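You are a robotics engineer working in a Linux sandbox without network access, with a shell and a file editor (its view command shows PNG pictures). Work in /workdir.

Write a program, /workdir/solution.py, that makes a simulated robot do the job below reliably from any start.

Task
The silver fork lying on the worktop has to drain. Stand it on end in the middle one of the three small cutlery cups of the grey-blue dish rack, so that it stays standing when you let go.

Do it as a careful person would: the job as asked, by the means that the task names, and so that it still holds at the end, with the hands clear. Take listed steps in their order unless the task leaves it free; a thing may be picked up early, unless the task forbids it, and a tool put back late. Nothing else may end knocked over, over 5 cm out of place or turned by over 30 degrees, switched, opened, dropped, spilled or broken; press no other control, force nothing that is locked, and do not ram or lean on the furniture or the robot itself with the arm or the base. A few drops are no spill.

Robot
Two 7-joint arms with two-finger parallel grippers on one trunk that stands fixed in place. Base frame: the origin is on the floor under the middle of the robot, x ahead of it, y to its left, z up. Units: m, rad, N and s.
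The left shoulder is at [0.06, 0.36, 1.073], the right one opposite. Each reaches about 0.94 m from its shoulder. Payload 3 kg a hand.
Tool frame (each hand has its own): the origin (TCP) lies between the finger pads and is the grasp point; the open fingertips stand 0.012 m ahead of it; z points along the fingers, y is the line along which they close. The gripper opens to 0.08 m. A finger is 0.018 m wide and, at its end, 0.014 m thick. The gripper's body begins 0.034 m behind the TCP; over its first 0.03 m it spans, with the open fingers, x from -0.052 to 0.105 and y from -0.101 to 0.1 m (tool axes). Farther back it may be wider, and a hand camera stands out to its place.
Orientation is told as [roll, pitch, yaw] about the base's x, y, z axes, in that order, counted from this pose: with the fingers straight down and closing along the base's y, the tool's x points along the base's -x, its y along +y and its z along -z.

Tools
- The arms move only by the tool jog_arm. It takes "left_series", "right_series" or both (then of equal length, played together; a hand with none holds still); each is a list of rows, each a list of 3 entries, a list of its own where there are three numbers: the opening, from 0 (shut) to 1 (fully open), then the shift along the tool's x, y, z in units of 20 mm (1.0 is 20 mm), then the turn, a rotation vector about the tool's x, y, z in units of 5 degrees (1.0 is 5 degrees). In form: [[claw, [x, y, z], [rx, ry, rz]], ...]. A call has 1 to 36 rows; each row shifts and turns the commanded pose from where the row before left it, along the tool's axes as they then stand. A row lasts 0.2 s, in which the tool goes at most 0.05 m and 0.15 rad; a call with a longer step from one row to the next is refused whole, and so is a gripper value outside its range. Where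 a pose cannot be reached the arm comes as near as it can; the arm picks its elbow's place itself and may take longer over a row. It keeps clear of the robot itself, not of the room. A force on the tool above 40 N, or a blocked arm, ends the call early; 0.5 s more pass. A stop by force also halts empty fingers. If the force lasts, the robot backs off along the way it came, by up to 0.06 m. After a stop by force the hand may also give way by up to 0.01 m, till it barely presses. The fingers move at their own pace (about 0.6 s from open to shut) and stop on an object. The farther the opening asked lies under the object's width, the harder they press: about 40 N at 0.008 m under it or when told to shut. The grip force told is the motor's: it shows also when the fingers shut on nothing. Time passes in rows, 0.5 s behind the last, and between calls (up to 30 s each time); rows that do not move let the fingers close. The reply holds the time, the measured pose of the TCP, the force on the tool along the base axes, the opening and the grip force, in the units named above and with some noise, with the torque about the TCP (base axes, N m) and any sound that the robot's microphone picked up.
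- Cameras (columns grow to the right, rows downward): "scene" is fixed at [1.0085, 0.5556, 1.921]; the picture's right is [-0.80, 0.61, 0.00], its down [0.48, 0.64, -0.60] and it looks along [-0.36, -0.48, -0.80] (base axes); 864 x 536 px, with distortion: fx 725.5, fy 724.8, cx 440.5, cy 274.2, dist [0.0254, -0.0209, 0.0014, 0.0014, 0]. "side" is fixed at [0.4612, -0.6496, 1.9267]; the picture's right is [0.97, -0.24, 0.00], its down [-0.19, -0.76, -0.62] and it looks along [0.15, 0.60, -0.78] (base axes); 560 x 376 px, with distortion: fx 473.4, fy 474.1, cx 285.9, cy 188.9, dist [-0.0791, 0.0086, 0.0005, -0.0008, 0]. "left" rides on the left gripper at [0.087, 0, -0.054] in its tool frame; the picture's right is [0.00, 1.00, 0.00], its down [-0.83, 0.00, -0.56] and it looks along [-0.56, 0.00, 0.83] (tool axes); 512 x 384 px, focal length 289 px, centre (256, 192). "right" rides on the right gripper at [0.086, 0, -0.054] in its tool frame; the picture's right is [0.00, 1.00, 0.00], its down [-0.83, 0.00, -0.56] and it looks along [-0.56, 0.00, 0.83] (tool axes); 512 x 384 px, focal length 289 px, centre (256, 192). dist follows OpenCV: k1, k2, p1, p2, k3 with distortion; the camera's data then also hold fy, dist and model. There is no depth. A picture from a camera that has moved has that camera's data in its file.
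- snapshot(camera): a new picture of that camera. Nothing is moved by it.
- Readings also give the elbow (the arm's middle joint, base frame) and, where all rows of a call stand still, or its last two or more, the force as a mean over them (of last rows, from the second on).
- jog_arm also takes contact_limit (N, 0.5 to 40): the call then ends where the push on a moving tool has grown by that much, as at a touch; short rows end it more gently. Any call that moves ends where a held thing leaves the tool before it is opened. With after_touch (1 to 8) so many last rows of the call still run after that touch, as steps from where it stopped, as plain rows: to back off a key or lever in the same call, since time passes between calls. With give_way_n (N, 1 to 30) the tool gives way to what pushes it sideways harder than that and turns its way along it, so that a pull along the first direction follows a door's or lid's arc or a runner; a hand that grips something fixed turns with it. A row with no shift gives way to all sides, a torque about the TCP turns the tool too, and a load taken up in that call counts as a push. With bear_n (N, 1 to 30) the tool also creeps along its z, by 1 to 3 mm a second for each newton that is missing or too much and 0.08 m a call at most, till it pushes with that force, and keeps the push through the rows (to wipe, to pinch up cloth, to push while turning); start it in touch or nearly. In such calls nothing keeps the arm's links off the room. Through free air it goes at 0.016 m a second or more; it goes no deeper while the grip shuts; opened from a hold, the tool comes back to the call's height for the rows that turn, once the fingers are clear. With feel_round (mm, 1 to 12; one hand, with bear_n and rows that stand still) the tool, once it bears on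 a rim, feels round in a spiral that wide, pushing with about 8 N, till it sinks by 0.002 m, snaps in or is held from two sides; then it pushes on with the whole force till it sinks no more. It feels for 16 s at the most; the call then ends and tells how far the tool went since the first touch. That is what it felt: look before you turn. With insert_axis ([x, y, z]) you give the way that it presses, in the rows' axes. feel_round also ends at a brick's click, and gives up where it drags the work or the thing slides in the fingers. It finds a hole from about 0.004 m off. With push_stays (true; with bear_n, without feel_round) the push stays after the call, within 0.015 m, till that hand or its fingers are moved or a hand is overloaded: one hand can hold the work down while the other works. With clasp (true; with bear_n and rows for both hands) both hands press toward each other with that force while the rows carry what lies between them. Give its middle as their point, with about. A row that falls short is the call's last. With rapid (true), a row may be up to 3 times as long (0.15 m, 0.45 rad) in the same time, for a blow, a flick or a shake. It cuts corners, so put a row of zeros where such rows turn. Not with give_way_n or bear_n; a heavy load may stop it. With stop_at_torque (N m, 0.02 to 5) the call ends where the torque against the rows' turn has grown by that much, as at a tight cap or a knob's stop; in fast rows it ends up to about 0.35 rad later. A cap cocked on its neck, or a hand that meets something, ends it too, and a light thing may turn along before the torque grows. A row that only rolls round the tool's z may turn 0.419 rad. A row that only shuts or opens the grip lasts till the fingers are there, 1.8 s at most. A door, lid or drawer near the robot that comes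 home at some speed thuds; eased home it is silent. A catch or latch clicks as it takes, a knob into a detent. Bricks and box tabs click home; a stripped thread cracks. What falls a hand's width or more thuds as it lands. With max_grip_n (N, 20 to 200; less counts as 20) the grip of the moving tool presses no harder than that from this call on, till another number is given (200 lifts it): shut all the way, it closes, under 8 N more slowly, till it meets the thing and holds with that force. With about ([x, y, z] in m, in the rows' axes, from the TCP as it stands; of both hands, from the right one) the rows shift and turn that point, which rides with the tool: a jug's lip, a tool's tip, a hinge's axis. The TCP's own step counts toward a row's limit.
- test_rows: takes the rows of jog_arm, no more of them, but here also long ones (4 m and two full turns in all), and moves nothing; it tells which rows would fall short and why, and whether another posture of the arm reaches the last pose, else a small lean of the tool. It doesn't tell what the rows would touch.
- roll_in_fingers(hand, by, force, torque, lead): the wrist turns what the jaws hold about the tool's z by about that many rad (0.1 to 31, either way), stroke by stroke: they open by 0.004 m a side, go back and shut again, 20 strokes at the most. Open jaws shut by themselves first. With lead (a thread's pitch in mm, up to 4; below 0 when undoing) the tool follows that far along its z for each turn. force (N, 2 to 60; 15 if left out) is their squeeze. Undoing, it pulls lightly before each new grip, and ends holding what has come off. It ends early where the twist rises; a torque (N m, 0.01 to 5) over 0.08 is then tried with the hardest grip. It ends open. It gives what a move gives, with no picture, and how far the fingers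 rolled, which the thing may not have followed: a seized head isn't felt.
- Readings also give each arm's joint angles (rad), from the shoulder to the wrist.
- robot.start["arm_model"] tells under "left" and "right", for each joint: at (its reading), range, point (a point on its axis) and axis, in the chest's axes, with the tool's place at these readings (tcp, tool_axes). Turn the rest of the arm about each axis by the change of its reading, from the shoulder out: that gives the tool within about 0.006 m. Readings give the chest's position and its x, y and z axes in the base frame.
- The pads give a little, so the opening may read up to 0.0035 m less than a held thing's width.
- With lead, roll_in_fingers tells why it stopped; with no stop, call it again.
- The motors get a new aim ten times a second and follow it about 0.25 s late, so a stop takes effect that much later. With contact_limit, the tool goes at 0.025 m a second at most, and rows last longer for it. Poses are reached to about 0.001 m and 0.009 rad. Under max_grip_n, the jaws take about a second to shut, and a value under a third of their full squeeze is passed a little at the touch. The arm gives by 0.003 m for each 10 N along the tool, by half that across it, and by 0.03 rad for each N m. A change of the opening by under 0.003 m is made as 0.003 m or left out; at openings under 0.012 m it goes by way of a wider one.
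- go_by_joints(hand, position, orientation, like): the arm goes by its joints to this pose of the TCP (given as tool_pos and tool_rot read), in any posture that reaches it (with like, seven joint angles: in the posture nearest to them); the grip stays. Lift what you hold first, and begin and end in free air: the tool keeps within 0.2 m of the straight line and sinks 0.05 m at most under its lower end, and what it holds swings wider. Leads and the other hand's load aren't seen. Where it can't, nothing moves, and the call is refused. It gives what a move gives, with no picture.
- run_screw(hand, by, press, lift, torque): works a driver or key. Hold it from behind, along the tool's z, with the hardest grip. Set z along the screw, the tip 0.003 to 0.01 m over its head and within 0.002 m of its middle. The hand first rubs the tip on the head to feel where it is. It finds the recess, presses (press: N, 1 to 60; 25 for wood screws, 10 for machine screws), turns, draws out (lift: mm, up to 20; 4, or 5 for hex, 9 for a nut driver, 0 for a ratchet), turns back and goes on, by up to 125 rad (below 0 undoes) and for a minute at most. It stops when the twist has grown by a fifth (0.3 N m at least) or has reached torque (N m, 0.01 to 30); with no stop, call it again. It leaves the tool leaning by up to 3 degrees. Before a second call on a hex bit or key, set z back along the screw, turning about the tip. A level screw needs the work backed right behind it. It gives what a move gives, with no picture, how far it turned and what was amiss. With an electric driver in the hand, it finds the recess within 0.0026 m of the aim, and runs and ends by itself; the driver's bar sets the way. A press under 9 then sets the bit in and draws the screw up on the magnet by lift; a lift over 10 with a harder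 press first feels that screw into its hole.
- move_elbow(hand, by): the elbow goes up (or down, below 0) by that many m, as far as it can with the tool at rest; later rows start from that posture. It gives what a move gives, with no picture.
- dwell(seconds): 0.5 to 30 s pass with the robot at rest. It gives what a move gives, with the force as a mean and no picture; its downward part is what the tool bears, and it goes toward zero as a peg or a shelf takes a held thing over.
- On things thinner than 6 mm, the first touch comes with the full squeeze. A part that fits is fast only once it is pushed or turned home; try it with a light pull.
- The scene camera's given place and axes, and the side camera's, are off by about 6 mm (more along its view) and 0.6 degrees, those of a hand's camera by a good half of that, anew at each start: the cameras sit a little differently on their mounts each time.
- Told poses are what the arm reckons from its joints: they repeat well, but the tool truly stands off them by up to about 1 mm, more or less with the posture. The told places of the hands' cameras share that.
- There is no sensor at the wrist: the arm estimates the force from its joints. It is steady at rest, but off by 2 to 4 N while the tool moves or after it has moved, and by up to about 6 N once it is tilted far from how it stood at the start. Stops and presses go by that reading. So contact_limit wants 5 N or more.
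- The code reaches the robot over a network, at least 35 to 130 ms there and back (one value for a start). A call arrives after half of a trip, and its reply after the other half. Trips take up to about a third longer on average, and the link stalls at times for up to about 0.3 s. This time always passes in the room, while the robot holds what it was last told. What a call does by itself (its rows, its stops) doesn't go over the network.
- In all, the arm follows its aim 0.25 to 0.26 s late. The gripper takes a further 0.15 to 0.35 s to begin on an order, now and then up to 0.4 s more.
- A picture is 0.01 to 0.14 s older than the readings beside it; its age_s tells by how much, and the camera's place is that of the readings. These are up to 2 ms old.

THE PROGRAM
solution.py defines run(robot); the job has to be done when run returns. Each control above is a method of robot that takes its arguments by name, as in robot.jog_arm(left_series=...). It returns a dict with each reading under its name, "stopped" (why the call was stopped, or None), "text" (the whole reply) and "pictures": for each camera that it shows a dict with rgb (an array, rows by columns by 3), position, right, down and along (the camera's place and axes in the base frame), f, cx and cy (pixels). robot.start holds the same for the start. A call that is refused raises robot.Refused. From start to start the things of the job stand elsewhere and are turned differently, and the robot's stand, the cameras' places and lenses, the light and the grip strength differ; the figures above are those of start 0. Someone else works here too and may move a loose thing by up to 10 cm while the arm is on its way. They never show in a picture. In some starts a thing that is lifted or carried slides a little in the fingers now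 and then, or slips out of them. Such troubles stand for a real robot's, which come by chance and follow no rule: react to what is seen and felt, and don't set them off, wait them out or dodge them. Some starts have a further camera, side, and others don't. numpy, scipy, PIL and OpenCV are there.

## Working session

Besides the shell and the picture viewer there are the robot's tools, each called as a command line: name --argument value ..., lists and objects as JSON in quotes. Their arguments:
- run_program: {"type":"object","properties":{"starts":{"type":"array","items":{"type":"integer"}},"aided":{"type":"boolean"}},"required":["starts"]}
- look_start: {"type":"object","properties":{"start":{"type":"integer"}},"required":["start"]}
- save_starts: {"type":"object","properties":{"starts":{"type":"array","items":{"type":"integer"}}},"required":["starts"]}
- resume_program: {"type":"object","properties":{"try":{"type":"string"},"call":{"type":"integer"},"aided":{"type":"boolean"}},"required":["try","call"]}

Start 0 reads:
t: 0.0
left_tool_pos: [0.5377, 0.2344, 1.1894]
left_tool_rot: [0.0, 0.0, 0.0]
left_wrist_force: [0.0, 0.0, 0.0]
left_torque: [0.0, 0.0, 0.0]
left_gripper_width: 0.08
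left_grasp_force: 0.0
left_joint angles: [0.11, -0.216, 0.133, 2.004, 0.028, 1.353, 0.234]
left_elbow: [0.0711, 0.348, 1.3989]
right_tool_pos: [0.5599, -0.1959, 1.1734]
right_tool_rot: [0.0, 0.0, 0.0]
right_wrist_force: [0.0, 0.0, 0.0]
right_torque: [0.0, 0.0, 0.0]
right_gripper_width: 0.08
right_grasp_force: 0.1
right_joint angles: [0.227, -0.115, 0.086, 1.937, 0.01, 1.319, 0.311]
right_elbow: [0.1033, -0.343, 1.3961]
chest position: [0.0001, 0.0, 1.0731]
chest axes: [[1.0, -0.0002, 0.0], [0.0002, 1.0, 0.0], [0.0, 0.0, 1.0]]
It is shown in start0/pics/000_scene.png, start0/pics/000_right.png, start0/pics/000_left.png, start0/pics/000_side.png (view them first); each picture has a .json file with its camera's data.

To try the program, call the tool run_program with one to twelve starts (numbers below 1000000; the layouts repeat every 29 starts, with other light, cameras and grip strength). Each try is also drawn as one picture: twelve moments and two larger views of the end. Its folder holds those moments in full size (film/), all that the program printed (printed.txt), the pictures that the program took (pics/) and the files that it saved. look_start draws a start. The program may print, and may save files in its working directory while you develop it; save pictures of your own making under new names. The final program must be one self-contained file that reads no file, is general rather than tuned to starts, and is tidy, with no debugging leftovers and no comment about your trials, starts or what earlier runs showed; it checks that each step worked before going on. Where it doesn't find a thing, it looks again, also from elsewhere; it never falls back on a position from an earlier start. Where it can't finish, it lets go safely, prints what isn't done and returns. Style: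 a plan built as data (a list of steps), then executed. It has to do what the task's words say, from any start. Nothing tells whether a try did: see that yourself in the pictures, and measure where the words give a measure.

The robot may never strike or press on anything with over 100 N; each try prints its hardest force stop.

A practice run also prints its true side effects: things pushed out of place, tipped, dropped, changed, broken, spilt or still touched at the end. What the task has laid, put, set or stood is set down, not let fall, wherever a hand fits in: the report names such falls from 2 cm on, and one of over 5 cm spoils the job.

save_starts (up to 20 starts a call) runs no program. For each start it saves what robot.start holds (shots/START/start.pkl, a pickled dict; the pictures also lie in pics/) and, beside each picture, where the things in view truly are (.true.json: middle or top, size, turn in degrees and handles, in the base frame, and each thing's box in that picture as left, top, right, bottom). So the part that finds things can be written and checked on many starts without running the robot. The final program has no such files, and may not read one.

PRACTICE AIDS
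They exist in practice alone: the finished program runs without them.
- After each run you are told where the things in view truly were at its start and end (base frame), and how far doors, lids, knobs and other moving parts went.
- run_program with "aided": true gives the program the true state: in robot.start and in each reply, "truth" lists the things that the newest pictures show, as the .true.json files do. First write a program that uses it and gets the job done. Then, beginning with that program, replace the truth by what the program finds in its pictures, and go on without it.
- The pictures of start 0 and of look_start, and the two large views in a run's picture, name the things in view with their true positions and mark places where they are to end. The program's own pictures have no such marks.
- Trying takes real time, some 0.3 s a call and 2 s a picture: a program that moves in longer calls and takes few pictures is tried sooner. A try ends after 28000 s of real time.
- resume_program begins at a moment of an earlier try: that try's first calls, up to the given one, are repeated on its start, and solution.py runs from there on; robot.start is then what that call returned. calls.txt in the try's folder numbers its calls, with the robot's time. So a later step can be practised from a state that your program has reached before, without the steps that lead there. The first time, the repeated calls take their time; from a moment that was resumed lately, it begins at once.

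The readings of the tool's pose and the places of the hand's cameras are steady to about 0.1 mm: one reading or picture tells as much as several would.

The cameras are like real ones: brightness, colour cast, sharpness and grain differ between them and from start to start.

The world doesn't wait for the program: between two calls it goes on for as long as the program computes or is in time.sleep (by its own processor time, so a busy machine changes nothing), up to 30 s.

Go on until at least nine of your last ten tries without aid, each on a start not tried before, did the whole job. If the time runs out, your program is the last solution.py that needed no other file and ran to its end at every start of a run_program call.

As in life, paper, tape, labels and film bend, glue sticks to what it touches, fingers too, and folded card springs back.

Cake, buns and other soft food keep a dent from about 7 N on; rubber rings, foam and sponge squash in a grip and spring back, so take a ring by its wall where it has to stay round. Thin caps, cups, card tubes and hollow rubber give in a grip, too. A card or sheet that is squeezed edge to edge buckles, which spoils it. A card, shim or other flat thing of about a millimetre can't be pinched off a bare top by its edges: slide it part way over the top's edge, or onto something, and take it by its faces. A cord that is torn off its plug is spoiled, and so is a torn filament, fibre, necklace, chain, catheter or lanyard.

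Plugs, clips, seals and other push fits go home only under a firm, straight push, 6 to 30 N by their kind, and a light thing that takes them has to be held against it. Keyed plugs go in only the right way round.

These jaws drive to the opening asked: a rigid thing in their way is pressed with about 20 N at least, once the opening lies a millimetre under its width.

```bash
cd /workdir; ls -laR . | head -50; cat start0/pics/*.json; nproc; free -g; python3 -c "import cv2,numpy,scipy;print(cv2.__version__,numpy.__version__,scipy.__version__)"; pip list 2>/dev/null
```

```text
.:
total 16
drwxr-xr-x  4 agent agent 4096 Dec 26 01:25 .
drwxr-xr-x 22 root  root  4096 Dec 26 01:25 ..
drwxr-xr-x  2 agent agent 4096 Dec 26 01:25 pics
drwxr-xr-x  3 agent agent 4096 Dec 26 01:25 start0

./pics:
total 8
drwxr-xr-x 2 agent agent 4096 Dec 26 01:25 .
drwxr-xr-x 4 agent agent 4096 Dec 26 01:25 ..

./start0:
total 12
drwxr-xr-x 3 agent agent 4096 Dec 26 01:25 .
drwxr-xr-x 4 agent agent 4096 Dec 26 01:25 ..
drwxr-xr-x 2 agent agent 4096 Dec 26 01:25 pics

./start0/pics:
total 1404
drwxr-xr-x 2 agent agent   4096 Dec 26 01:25 .
drwxr-xr-x 3 agent agent   4096 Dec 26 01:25 ..
-rw-r--r-- 1 agent agent    193 Jan  1  1970 000_left.json
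-rw-r--r-- 1 agent agent 247555 Jan  1  1970 000_left.png
-rw-r--r-- 1 agent agent    197 Jan  1  1970 000_right.json
-rw-r--r-- 1 agent agent 231756 Jan  1  1970 000_right.png
-rw-r--r-- 1 agent agent    275 Jan  1  1970 000_scene.json
-rw-r--r-- 1 agent agent 623390 Jan  1  1970 000_scene.png
-rw-r--r-- 1 agent agent    276 Jan  1  1970 000_side.json
-rw-r--r-- 1 agent agent 302629 Jan  1  1970 000_side.png
{"position": [0.4517, 0.2347, 1.2426], "right": [-0.0007, 1.0, 0.0003], "down": [0.8265, 0.0005, 0.563], "along": [0.563, 0.0006, -0.8265], "f": 289.0, "cx": 256.0, "cy": 192.0, "age_s": 0.028}{"position": [0.4729, -0.1964, 1.2266], "right": [-0.0003, 1.0, -0.0004], "down": [0.8268, 0.0006, 0.5625], "along": [0.5625, -0.0002, -0.8268], "f": 289.0, "cx": 256.0, "cy": 192.0, "age_s": 0.03}{"position": [1.0085, 0.5556, 1.921], "right": [-0.7956, 0.6059, 0.0], "down": [0.4848, 0.6365, -0.5999], "along": [-0.3635, -0.4772, -0.8001], "f": 725.5, "cx": 440.5, "cy": 274.2, "fy": 724.8, "dist": [0.0254, -0.0209, 0.0014, 0.0014, 0], "model": "radial", "age_s": 0.041}{"position": [0.4612, -0.6496, 1.9267], "right": [0.9712, -0.2384, 0.0], "down": [-0.1869, -0.7613, -0.6209], "along": [0.148, 0.603, -0.7839], "f": 473.4, "cx": 285.9, "cy": 188.9, "fy": 474.1, "dist": [-0.0791, 0.0086, 0.0005, -0.0008, 0], "model": "radial", "age_s": 0.018}2
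               total        used        free      shared  buff/cache   available
Mem:               3           0           3           0           0           3
Swap:              0           0           0
4.12.0 2.3.5 1.16.1
```

View /workdir/start0/pics/000_scene.png

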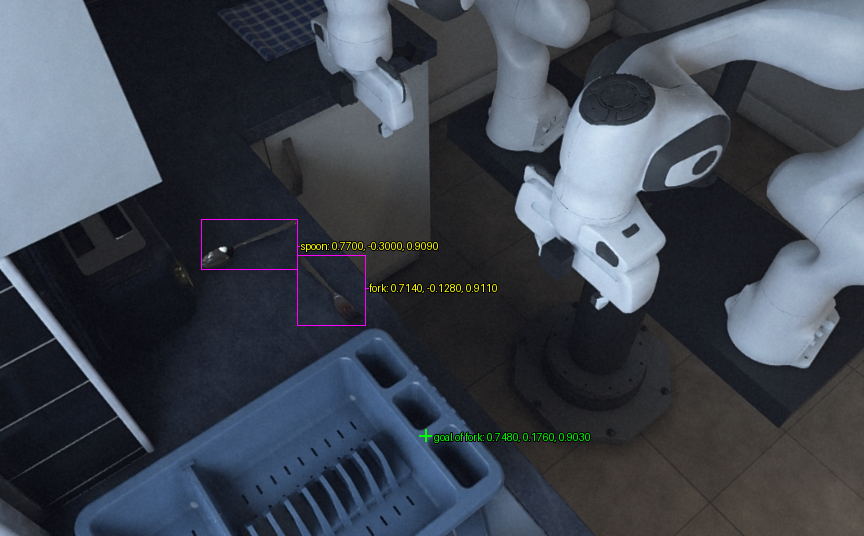

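View /workdir/start0/pics/000_right.png

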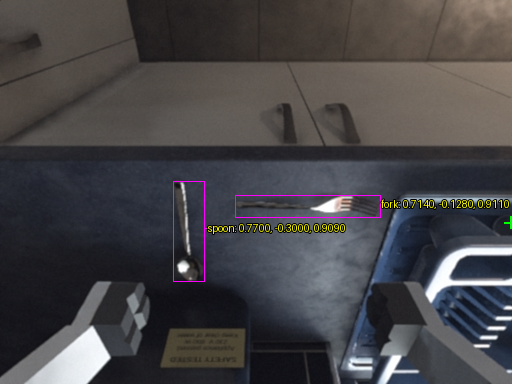

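View /workdir/start0/pics/000_left.png

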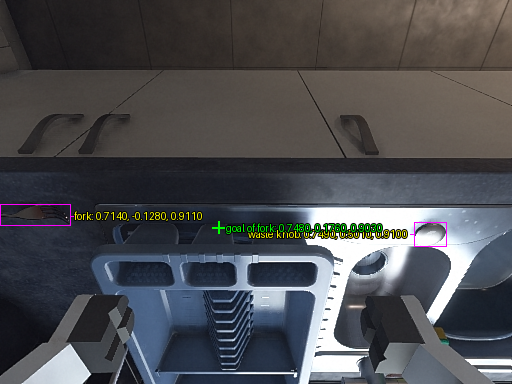

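View /workdir/start0/pics/000_side.png

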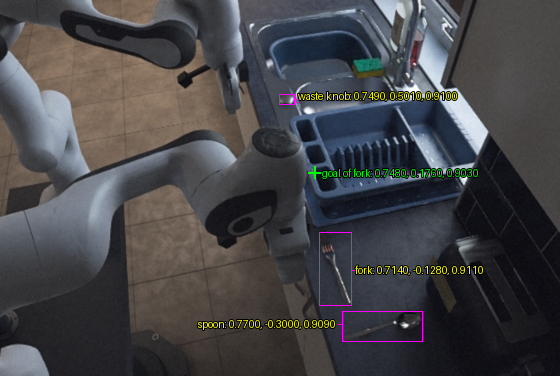

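save_starts --starts '[0,1,2,3,4,5,6,7,8,9,10,11,12,13,14,15,16,17,18,19]'

```text
shots/0: start.pkl, pics/000_scene.true.json, pics/000_right.true.json, pics/000_left.true.json, pics/000_side.true.json
shots/1: start.pkl, pics/000_scene.true.json, pics/000_right.true.json, pics/000_left.true.json, pics/000_side.true.json
shots/2: start.pkl, pics/000_scene.true.json, pics/000_right.true.json, pics/000_left.true.json, pics/000_side.true.json
shots/3: start.pkl, pics/000_scene.true.json, pics/000_right.true.json, pics/000_left.true.json, pics/000_side.true.json
shots/4: start.pkl, pics/000_scene.true.json, pics/000_right.true.json, pics/000_left.true.json, pics/000_side.true.json
shots/5: start.pkl, pics/000_scene.true.json, pics/000_right.true.json, pics/000_left.true.json, pics/000_side.true.json
shots/6: start.pkl, pics/000_scene.true.json, pics/000_right.true.json, pics/000_left.true.json, pics/000_side.true.json
shots/7: start.pkl, pics/000_scene.true.json, pics/000_right.true.json, pics/000_left.true.json, pics/000_side.true.json
shots/8: start.pkl, pics/000_scene.true.json, pics/000_right.true.json, pics/000_left.true.json, pics/000_side.true.json
shots/9: start.pkl, pics/000_scene.true.json, pics/000_right.true.json, pics/000_left.true.json, pics/000_side.true.json
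shots/10: start.pkl, pics/000_scene.true.json, pics/000_right.true.json, pics/000_left.true.json, pics/000_side.true.json
shots/11: start.pkl, pics/000_scene.true.json, pics/000_right.true.json, pics/000_left.true.json, pics/000_side.true.json
shots/12: start.pkl, pics/000_scene.true.json, pics/000_right.true.json, pics/000_left.true.json, pics/000_side.true.json
shots/13: start.pkl, pics/000_scene.true.json, pics/000_right.true.json, pics/000_left.true.json, pics/000_side.true.json
shots/14: start.pkl, pics/000_scene.true.json, pics/000_right.true.json, pics/000_left.true.json, pics/000_side.true.json
shots/15: start.pkl, pics/000_scene.true.json, pics/000_right.true.json, pics/000_left.true.json, pics/000_side.true.json
shots/16: start.pkl, pics/000_scene.true.json, pics/000_right.true.json, pics/000_left.true.json, pics/000_side.true.json
shots/17: start.pkl, pics/000_scene.true.json, pics/000_right.true.json, pics/000_left.true.json, pics/000_side.true.json
shots/18: start.pkl, pics/000_scene.true.json, pics/000_right.true.json, pics/000_left.true.json, pics/000_side.true.json
shots/19: start.pkl, pics/000_scene.true.json, pics/000_right.true.json, pics/000_left.true.json, pics/000_side.true.json
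```

```bash
cd /workdir; ls -R shots/0; for f in shots/0/pics/*.true.json; do echo $f; cat $f; echo; done; python3 -c "
import pickle
d=pickle.load(open('shots/0/start.pkl','rb'))
for k,v in d.items():
    if k!='pictures': print(k,repr(v))
for k,v in d['pictures'].items(): print(k,{a:(b if a!='rgb' else b.shape) for a,b in v.items()})
"
```

```text
shots/0:
pics
start.pkl

shots/0/pics:
000_left.json
000_left.png
000_left.true.json
000_right.json
000_right.png
000_right.true.json
000_scene.json
000_scene.png
000_scene.true.json
000_side.json
000_side.png
000_side.true.json
shots/0/pics/000_left.true.json
{"time_s": 0.0, "things": [{"name": "fork", "centre": [0.714, -0.128, 0.911], "size": [0.195, 0.025, 0.022], "yaw": 91.0, "tilt": 0, "foot_top_z": [0.9, 0.922], "handles": [[0.715, -0.156, 0.907]], "box": [0, 204, 70, 225]}, {"name": "second cutlery cup", "top": [0.748, 0.176, 0.903], "size": [0.047, 0.03], "yaw": -90.0}, {"name": "spoon", "centre": [0.77, -0.3, 0.909], "size": [0.189, 0.039, 0.018], "yaw": 0.0, "tilt": 0, "foot_top_z": [0.9, 0.918], "handles": [[0.744, -0.3, 0.908]]}, {"name": "waste knob", "centre": [0.749, 0.501, 0.91], "handles": [[0.749, 0.501, 0.91]], "moves": "turns", "axis": [0.0, 0.0, 1.0], "pivot": [0.749, 0.501, 0.904], "now": 70.0, "shut_open": [0.0, 70.0], "box": [414, 222, 446, 246]}]}
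shots/0/pics/000_right.true.json
{"time_s": 0.0, "things": [{"name": "fork", "centre": [0.714, -0.128, 0.911], "size": [0.195, 0.025, 0.022], "yaw": 91.0, "tilt": 0, "foot_top_z": [0.9, 0.922], "handles": [[0.715, -0.156, 0.907]], "box": [235, 195, 380, 217]}, {"name": "second cutlery cup", "top": [0.748, 0.176, 0.903], "size": [0.047, 0.03], "yaw": -90.0}, {"name": "spoon", "centre": [0.77, -0.3, 0.909], "size": [0.189, 0.039, 0.018], "yaw": 0.0, "tilt": 0, "foot_top_z": [0.9, 0.918], "handles": [[0.744, -0.3, 0.908]], "box": [173, 181, 204, 281]}, {"name": "waste knob", "centre": [0.749, 0.501, 0.91], "handles": [[0.749, 0.501, 0.91]], "moves": "turns", "axis": [0.0, 0.0, 1.0], "pivot": [0.749, 0.501, 0.904], "now": 70.0, "shut_open": [0.0, 70.0]}]}
shots/0/pics/000_scene.true.json
{"time_s": 0.0, "things": [{"name": "fork", "centre": [0.714, -0.128, 0.911], "size": [0.195, 0.025, 0.022], "yaw": 91.0, "tilt": 0, "foot_top_z": [0.9, 0.922], "handles": [[0.715, -0.156, 0.907]], "box": [297, 255, 365, 325]}, {"name": "second cutlery cup", "top": [0.748, 0.176, 0.903], "size": [0.047, 0.03], "yaw": -90.0}, {"name": "spoon", "centre": [0.77, -0.3, 0.909], "size": [0.189, 0.039, 0.018], "yaw": 0.0, "tilt": 0, "foot_top_z": [0.9, 0.918], "handles": [[0.744, -0.3, 0.908]], "box": [201, 219, 297, 269]}, {"name": "waste knob", "centre": [0.749, 0.501, 0.91], "handles": [[0.749, 0.501, 0.91]], "moves": "turns", "axis": [0.0, 0.0, 1.0], "pivot": [0.749, 0.501, 0.904], "now": 70.0, "shut_open": [0.0, 70.0]}]}
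shots/0/pics/000_side.true.json
{"time_s": 0.0, "things": [{"name": "fork", "centre": [0.714, -0.128, 0.911], "size": [0.195, 0.025, 0.022], "yaw": 91.0, "tilt": 0, "foot_top_z": [0.9, 0.922], "handles": [[0.715, -0.156, 0.907]], "box": [319, 232, 351, 305]}, {"name": "second cutlery cup", "top": [0.748, 0.176, 0.903], "size": [0.047, 0.03], "yaw": -90.0}, {"name": "spoon", "centre": [0.77, -0.3, 0.909], "size": [0.189, 0.039, 0.018], "yaw": 0.0, "tilt": 0, "foot_top_z": [0.9, 0.918], "handles": [[0.744, -0.3, 0.908]], "box": [342, 311, 422, 341]}, {"name": "waste knob", "centre": [0.749, 0.501, 0.91], "handles": [[0.749, 0.501, 0.91]], "moves": "turns", "axis": [0.0, 0.0, 1.0], "pivot": [0.749, 0.501, 0.904], "now": 70.0, "shut_open": [0.0, 70.0], "box": [279, 94, 294, 104]}]}
stopped None
text 't: 0.0\nleft_tool_pos: [0.5377, 0.2344, 1.1894]\nleft_tool_rot: [0.0, 0.0, 0.0]\nleft_wrist_force: [0.0, 0.0, 0.0]\nleft_torque: [0.0, 0.0, 0.0]\nleft_gripper_width: 0.08\nleft_grasp_force: 0.0\nleft_joint angles: [0.11, -0.216, 0.133, 2.004, 0.028, 1.353, 0.234]\nleft_elbow: [0.0711, 0.348, 1.3989]\nright_tool_pos: [0.5599, -0.1959, 1.1734]\nright_tool_rot: [0.0, 0.0, 0.0]\nright_wrist_force: [0.0, 0.0, 0.0]\nright_torque: [0.0, 0.0, 0.0]\nright_gripper_width: 0.08\nright_grasp_force: 0.1\nright_joint angles: [0.227, -0.115, 0.086, 1.937, 0.01, 1.319, 0.311]\nright_elbow: [0.1033, -0.343, 1.3961]\nchest position: [0.0001, 0.0, 1.0731]\nchest axes: [[1.0, -0.0002, 0.0], [0.0002, 1.0, 0.0], [0.0, 0.0, 1.0]]'
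t 0.0
left_tool_pos [0.5377, 0.2344, 1.1894]
left_tool_rot [0.0, 0.0, 0.0]
left_wrist_force [0.0, 0.0, 0.0]
left_torque [0.0, 0.0, 0.0]
left_gripper_width 0.08
left_grasp_force 0.0
left_joint angles [0.11, -0.216, 0.133, 2.004, 0.028, 1.353, 0.234]
left_elbow [0.0711, 0.348, 1.3989]
right_tool_pos [0.5599, -0.1959, 1.1734]
right_tool_rot [0.0, 0.0, 0.0]
right_wrist_force [0.0, 0.0, 0.0]
right_torque [0.0, 0.0, 0.0]
right_gripper_width 0.08
right_grasp_force 0.1
right_joint angles [0.227, -0.115, 0.086, 1.937, 0.01, 1.319, 0.311]
right_elbow [0.1033, -0.343, 1.3961]
chest position [0.0001, 0.0, 1.0731]
chest axes [[1.0, -0.0002, 0.0], [0.0002, 1.0, 0.0], [0.0, 0.0, 1.0]]
arm_model {'left': {'at': [0.11013, -0.21625, 0.13282, 2.00399, 0.0288, 1.35246, 0.23335], 'range': [[-2.86234, 2.86234], [-1.72788, 1.72788], [-2.86234, 2.86234], [0.10472, 3.03687], [-2.86234, 2.86234], [-0.57596, 3.12414], [-3.64774, 2.07694]], 'point': [[0.06, 0.36, 0.0], [0.06, 0.36, 0.0], [-0.0074, 0.3675, 0.3086], [0.0708, 0.3478, 0.3262], [0.4523, 0.2546, 0.3234], [0.4523, 0.2546, 0.3234], [0.5379, 0.2343, 0.2163]], 'axis': [[0.0, 0.0, -1.0], [0.1098, 0.994, 0.0], [0.2134, -0.0236, -0.9767], [0.2374, 0.971, 0.0284], [-0.9497, 0.2259, 0.217], [0.2314, 0.9729, 0.0003], [0.0002, -0.0004, 1.0]], 'slides': [False, False, False, False, False, False, False], 'tcp': [0.5379, 0.2343, 0.1163], 'tool_axes': [[-1.0, 0.0003, 0.0002], [0.0003, 1.0, 0.0004], [-0.0002, 0.0004, -1.0]]}, 'right': {'at': [0.22689, -0.11502, 0.08604, 1.93732, 0.01012, 1.31964, 0.31049], 'range': [[-2.86234, 2.86234], [-1.72788, 1.72788], [-2.86234, 2.86234], [0.10472, 3.03687], [-2.86234, 2.86234], [-0.57596, 3.12414], [-3.64774, 2.07694]], 'point': [[0.06, -0.36, 0.0], [0.06, -0.36, 0.0], [0.0247, -0.3682, 0.3139], [0.1026, -0.3429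, 0.3233], [0.4761, -0.2224, 0.3075], [0.4761, -0.2224, 0.3075], [0.5599, -0.1956, 0.2004]], 'axis': [[0.0, 0.0, 1.0], [-0.2249, 0.9744, 0.0], [-0.1118, -0.0258, 0.9934], [-0.3073, 0.9515, -0.0099], [0.9223, 0.2953, -0.2493], [-0.305, 0.9524, -0.0001], [-0.0007, -0.0003, -1.0]], 'slides': [False, False, False, False, False, False, False], 'tcp': [0.5598, -0.1956, 0.1004], 'tool_axes': [[-1.0, 0.0007, 0.0007], [0.0007, 1.0, -0.0003], [-0.0007, -0.0003, -1.0]]}}
scene {'position': array([1.0085, 0.5556, 1.921 ]), 'right': array([-0.7956,  0.6059,  0.    ]), 'down': array([ 0.4848,  0.6365, -0.5999]), 'along': array([-0.3635, -0.4772, -0.8001]), 'f': 725.5, 'cx': 440.5, 'cy': 274.2, 'fy': 724.8, 'dist': array([ 0.0254, -0.0209,  0.0014,  0.0014,  0.    ]), 'model': 'radial', 'age_s': 0.041, 'rgb': (536, 864, 3)}
right {'position': array([ 0.4729, -0.1964,  1.2266]), 'right': array([-3.e-04,  1.e+00, -4.e-04]), 'down': array([8.268e-01, 6.000e-04, 5.625e-01]), 'along': array([ 5.625e-01, -2.000e-04, -8.268e-01]), 'f': 289.0, 'cx': 256.0, 'cy': 192.0, 'age_s': 0.03, 'rgb': (384, 512, 3)}
left {'position': array([0.4517, 0.2347, 1.2426]), 'right': array([-7.e-04,  1.e+00,  3.e-04]), 'down': array([8.265e-01, 5.000e-04, 5.630e-01]), 'along': array([ 5.630e-01,  6.000e-04, -8.265e-01]), 'f': 289.0, 'cx': 256.0, 'cy': 192.0, 'age_s': 0.028, 'rgb': (384, 512, 3)}
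side {'position': array([ 0.4612, -0.6496,  1.9267]), 'right': array([ 0.9712, -0.2384,  0.    ]), 'down': array([-0.1869, -0.7613, -0.6209]), 'along': array([ 0.148 ,  0.603 , -0.7839]), 'f': 473.4, 'cx': 285.9, 'cy': 188.9, 'fy': 474.1, 'dist': array([-0.0791,  0.0086,  0.0005, -0.0008,  0.    ]), 'model': 'radial', 'age_s': 0.018, 'rgb': (376, 560, 3)}
```

save_starts --starts '[20,21,22,23,24,25,26,27,28,29,30,31,32,33,34,35,36,37,38,39]'

```text
shots/20: start.pkl, pics/000_scene.true.json, pics/000_right.true.json, pics/000_left.true.json, pics/000_side.true.json
shots/21: start.pkl, pics/000_scene.true.json, pics/000_right.true.json, pics/000_left.true.json, pics/000_side.true.json
shots/22: start.pkl, pics/000_scene.true.json, pics/000_right.true.json, pics/000_left.true.json, pics/000_side.true.json
shots/23: start.pkl, pics/000_scene.true.json, pics/000_right.true.json, pics/000_left.true.json, pics/000_side.true.json
shots/24: start.pkl, pics/000_scene.true.json, pics/000_right.true.json, pics/000_left.true.json, pics/000_side.true.json
shots/25: start.pkl, pics/000_scene.true.json, pics/000_right.true.json, pics/000_left.true.json, pics/000_side.true.json
shots/26: start.pkl, pics/000_scene.true.json, pics/000_right.true.json, pics/000_left.true.json, pics/000_side.true.json
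shots/27: start.pkl, pics/000_scene.true.json, pics/000_right.true.json, pics/000_left.true.json, pics/000_side.true.json
shots/28: start.pkl, pics/000_scene.true.json, pics/000_right.true.json, pics/000_left.true.json, pics/000_side.true.json
shots/29: start.pkl, pics/000_scene.true.json, pics/000_right.true.json, pics/000_left.true.json, pics/000_side.true.json
shots/30: start.pkl, pics/000_scene.true.json, pics/000_right.true.json, pics/000_left.true.json, pics/000_side.true.json
shots/31: start.pkl, pics/000_scene.true.json, pics/000_right.true.json, pics/000_left.true.json, pics/000_side.true.json
shots/32: start.pkl, pics/000_scene.true.json, pics/000_right.true.json, pics/000_left.true.json, pics/000_side.true.json
shots/33: start.pkl, pics/000_scene.true.json, pics/000_right.true.json, pics/000_left.true.json, pics/000_side.true.json
shots/34: start.pkl, pics/000_scene.true.json, pics/000_right.true.json, pics/000_left.true.json, pics/000_side.true.json
shots/35: start.pkl, pics/000_scene.true.json, pics/000_right.true.json, pics/000_left.true.json, pics/000_side.true.json
shots/36: start.pkl, pics/000_scene.true.json, pics/000_right.true.json, pics/000_left.true.json, pics/000_side.true.json
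shots/37: start.pkl, pics/000_scene.true.json, pics/000_right.true.json, pics/000_left.true.json, pics/000_side.true.json
shots/38: start.pkl, pics/000_scene.true.json, pics/000_right.true.json, pics/000_left.true.json, pics/000_side.true.json
shots/39: start.pkl, pics/000_scene.true.json, pics/000_right.true.json, pics/000_left.true.json, pics/000_side.true.json
```

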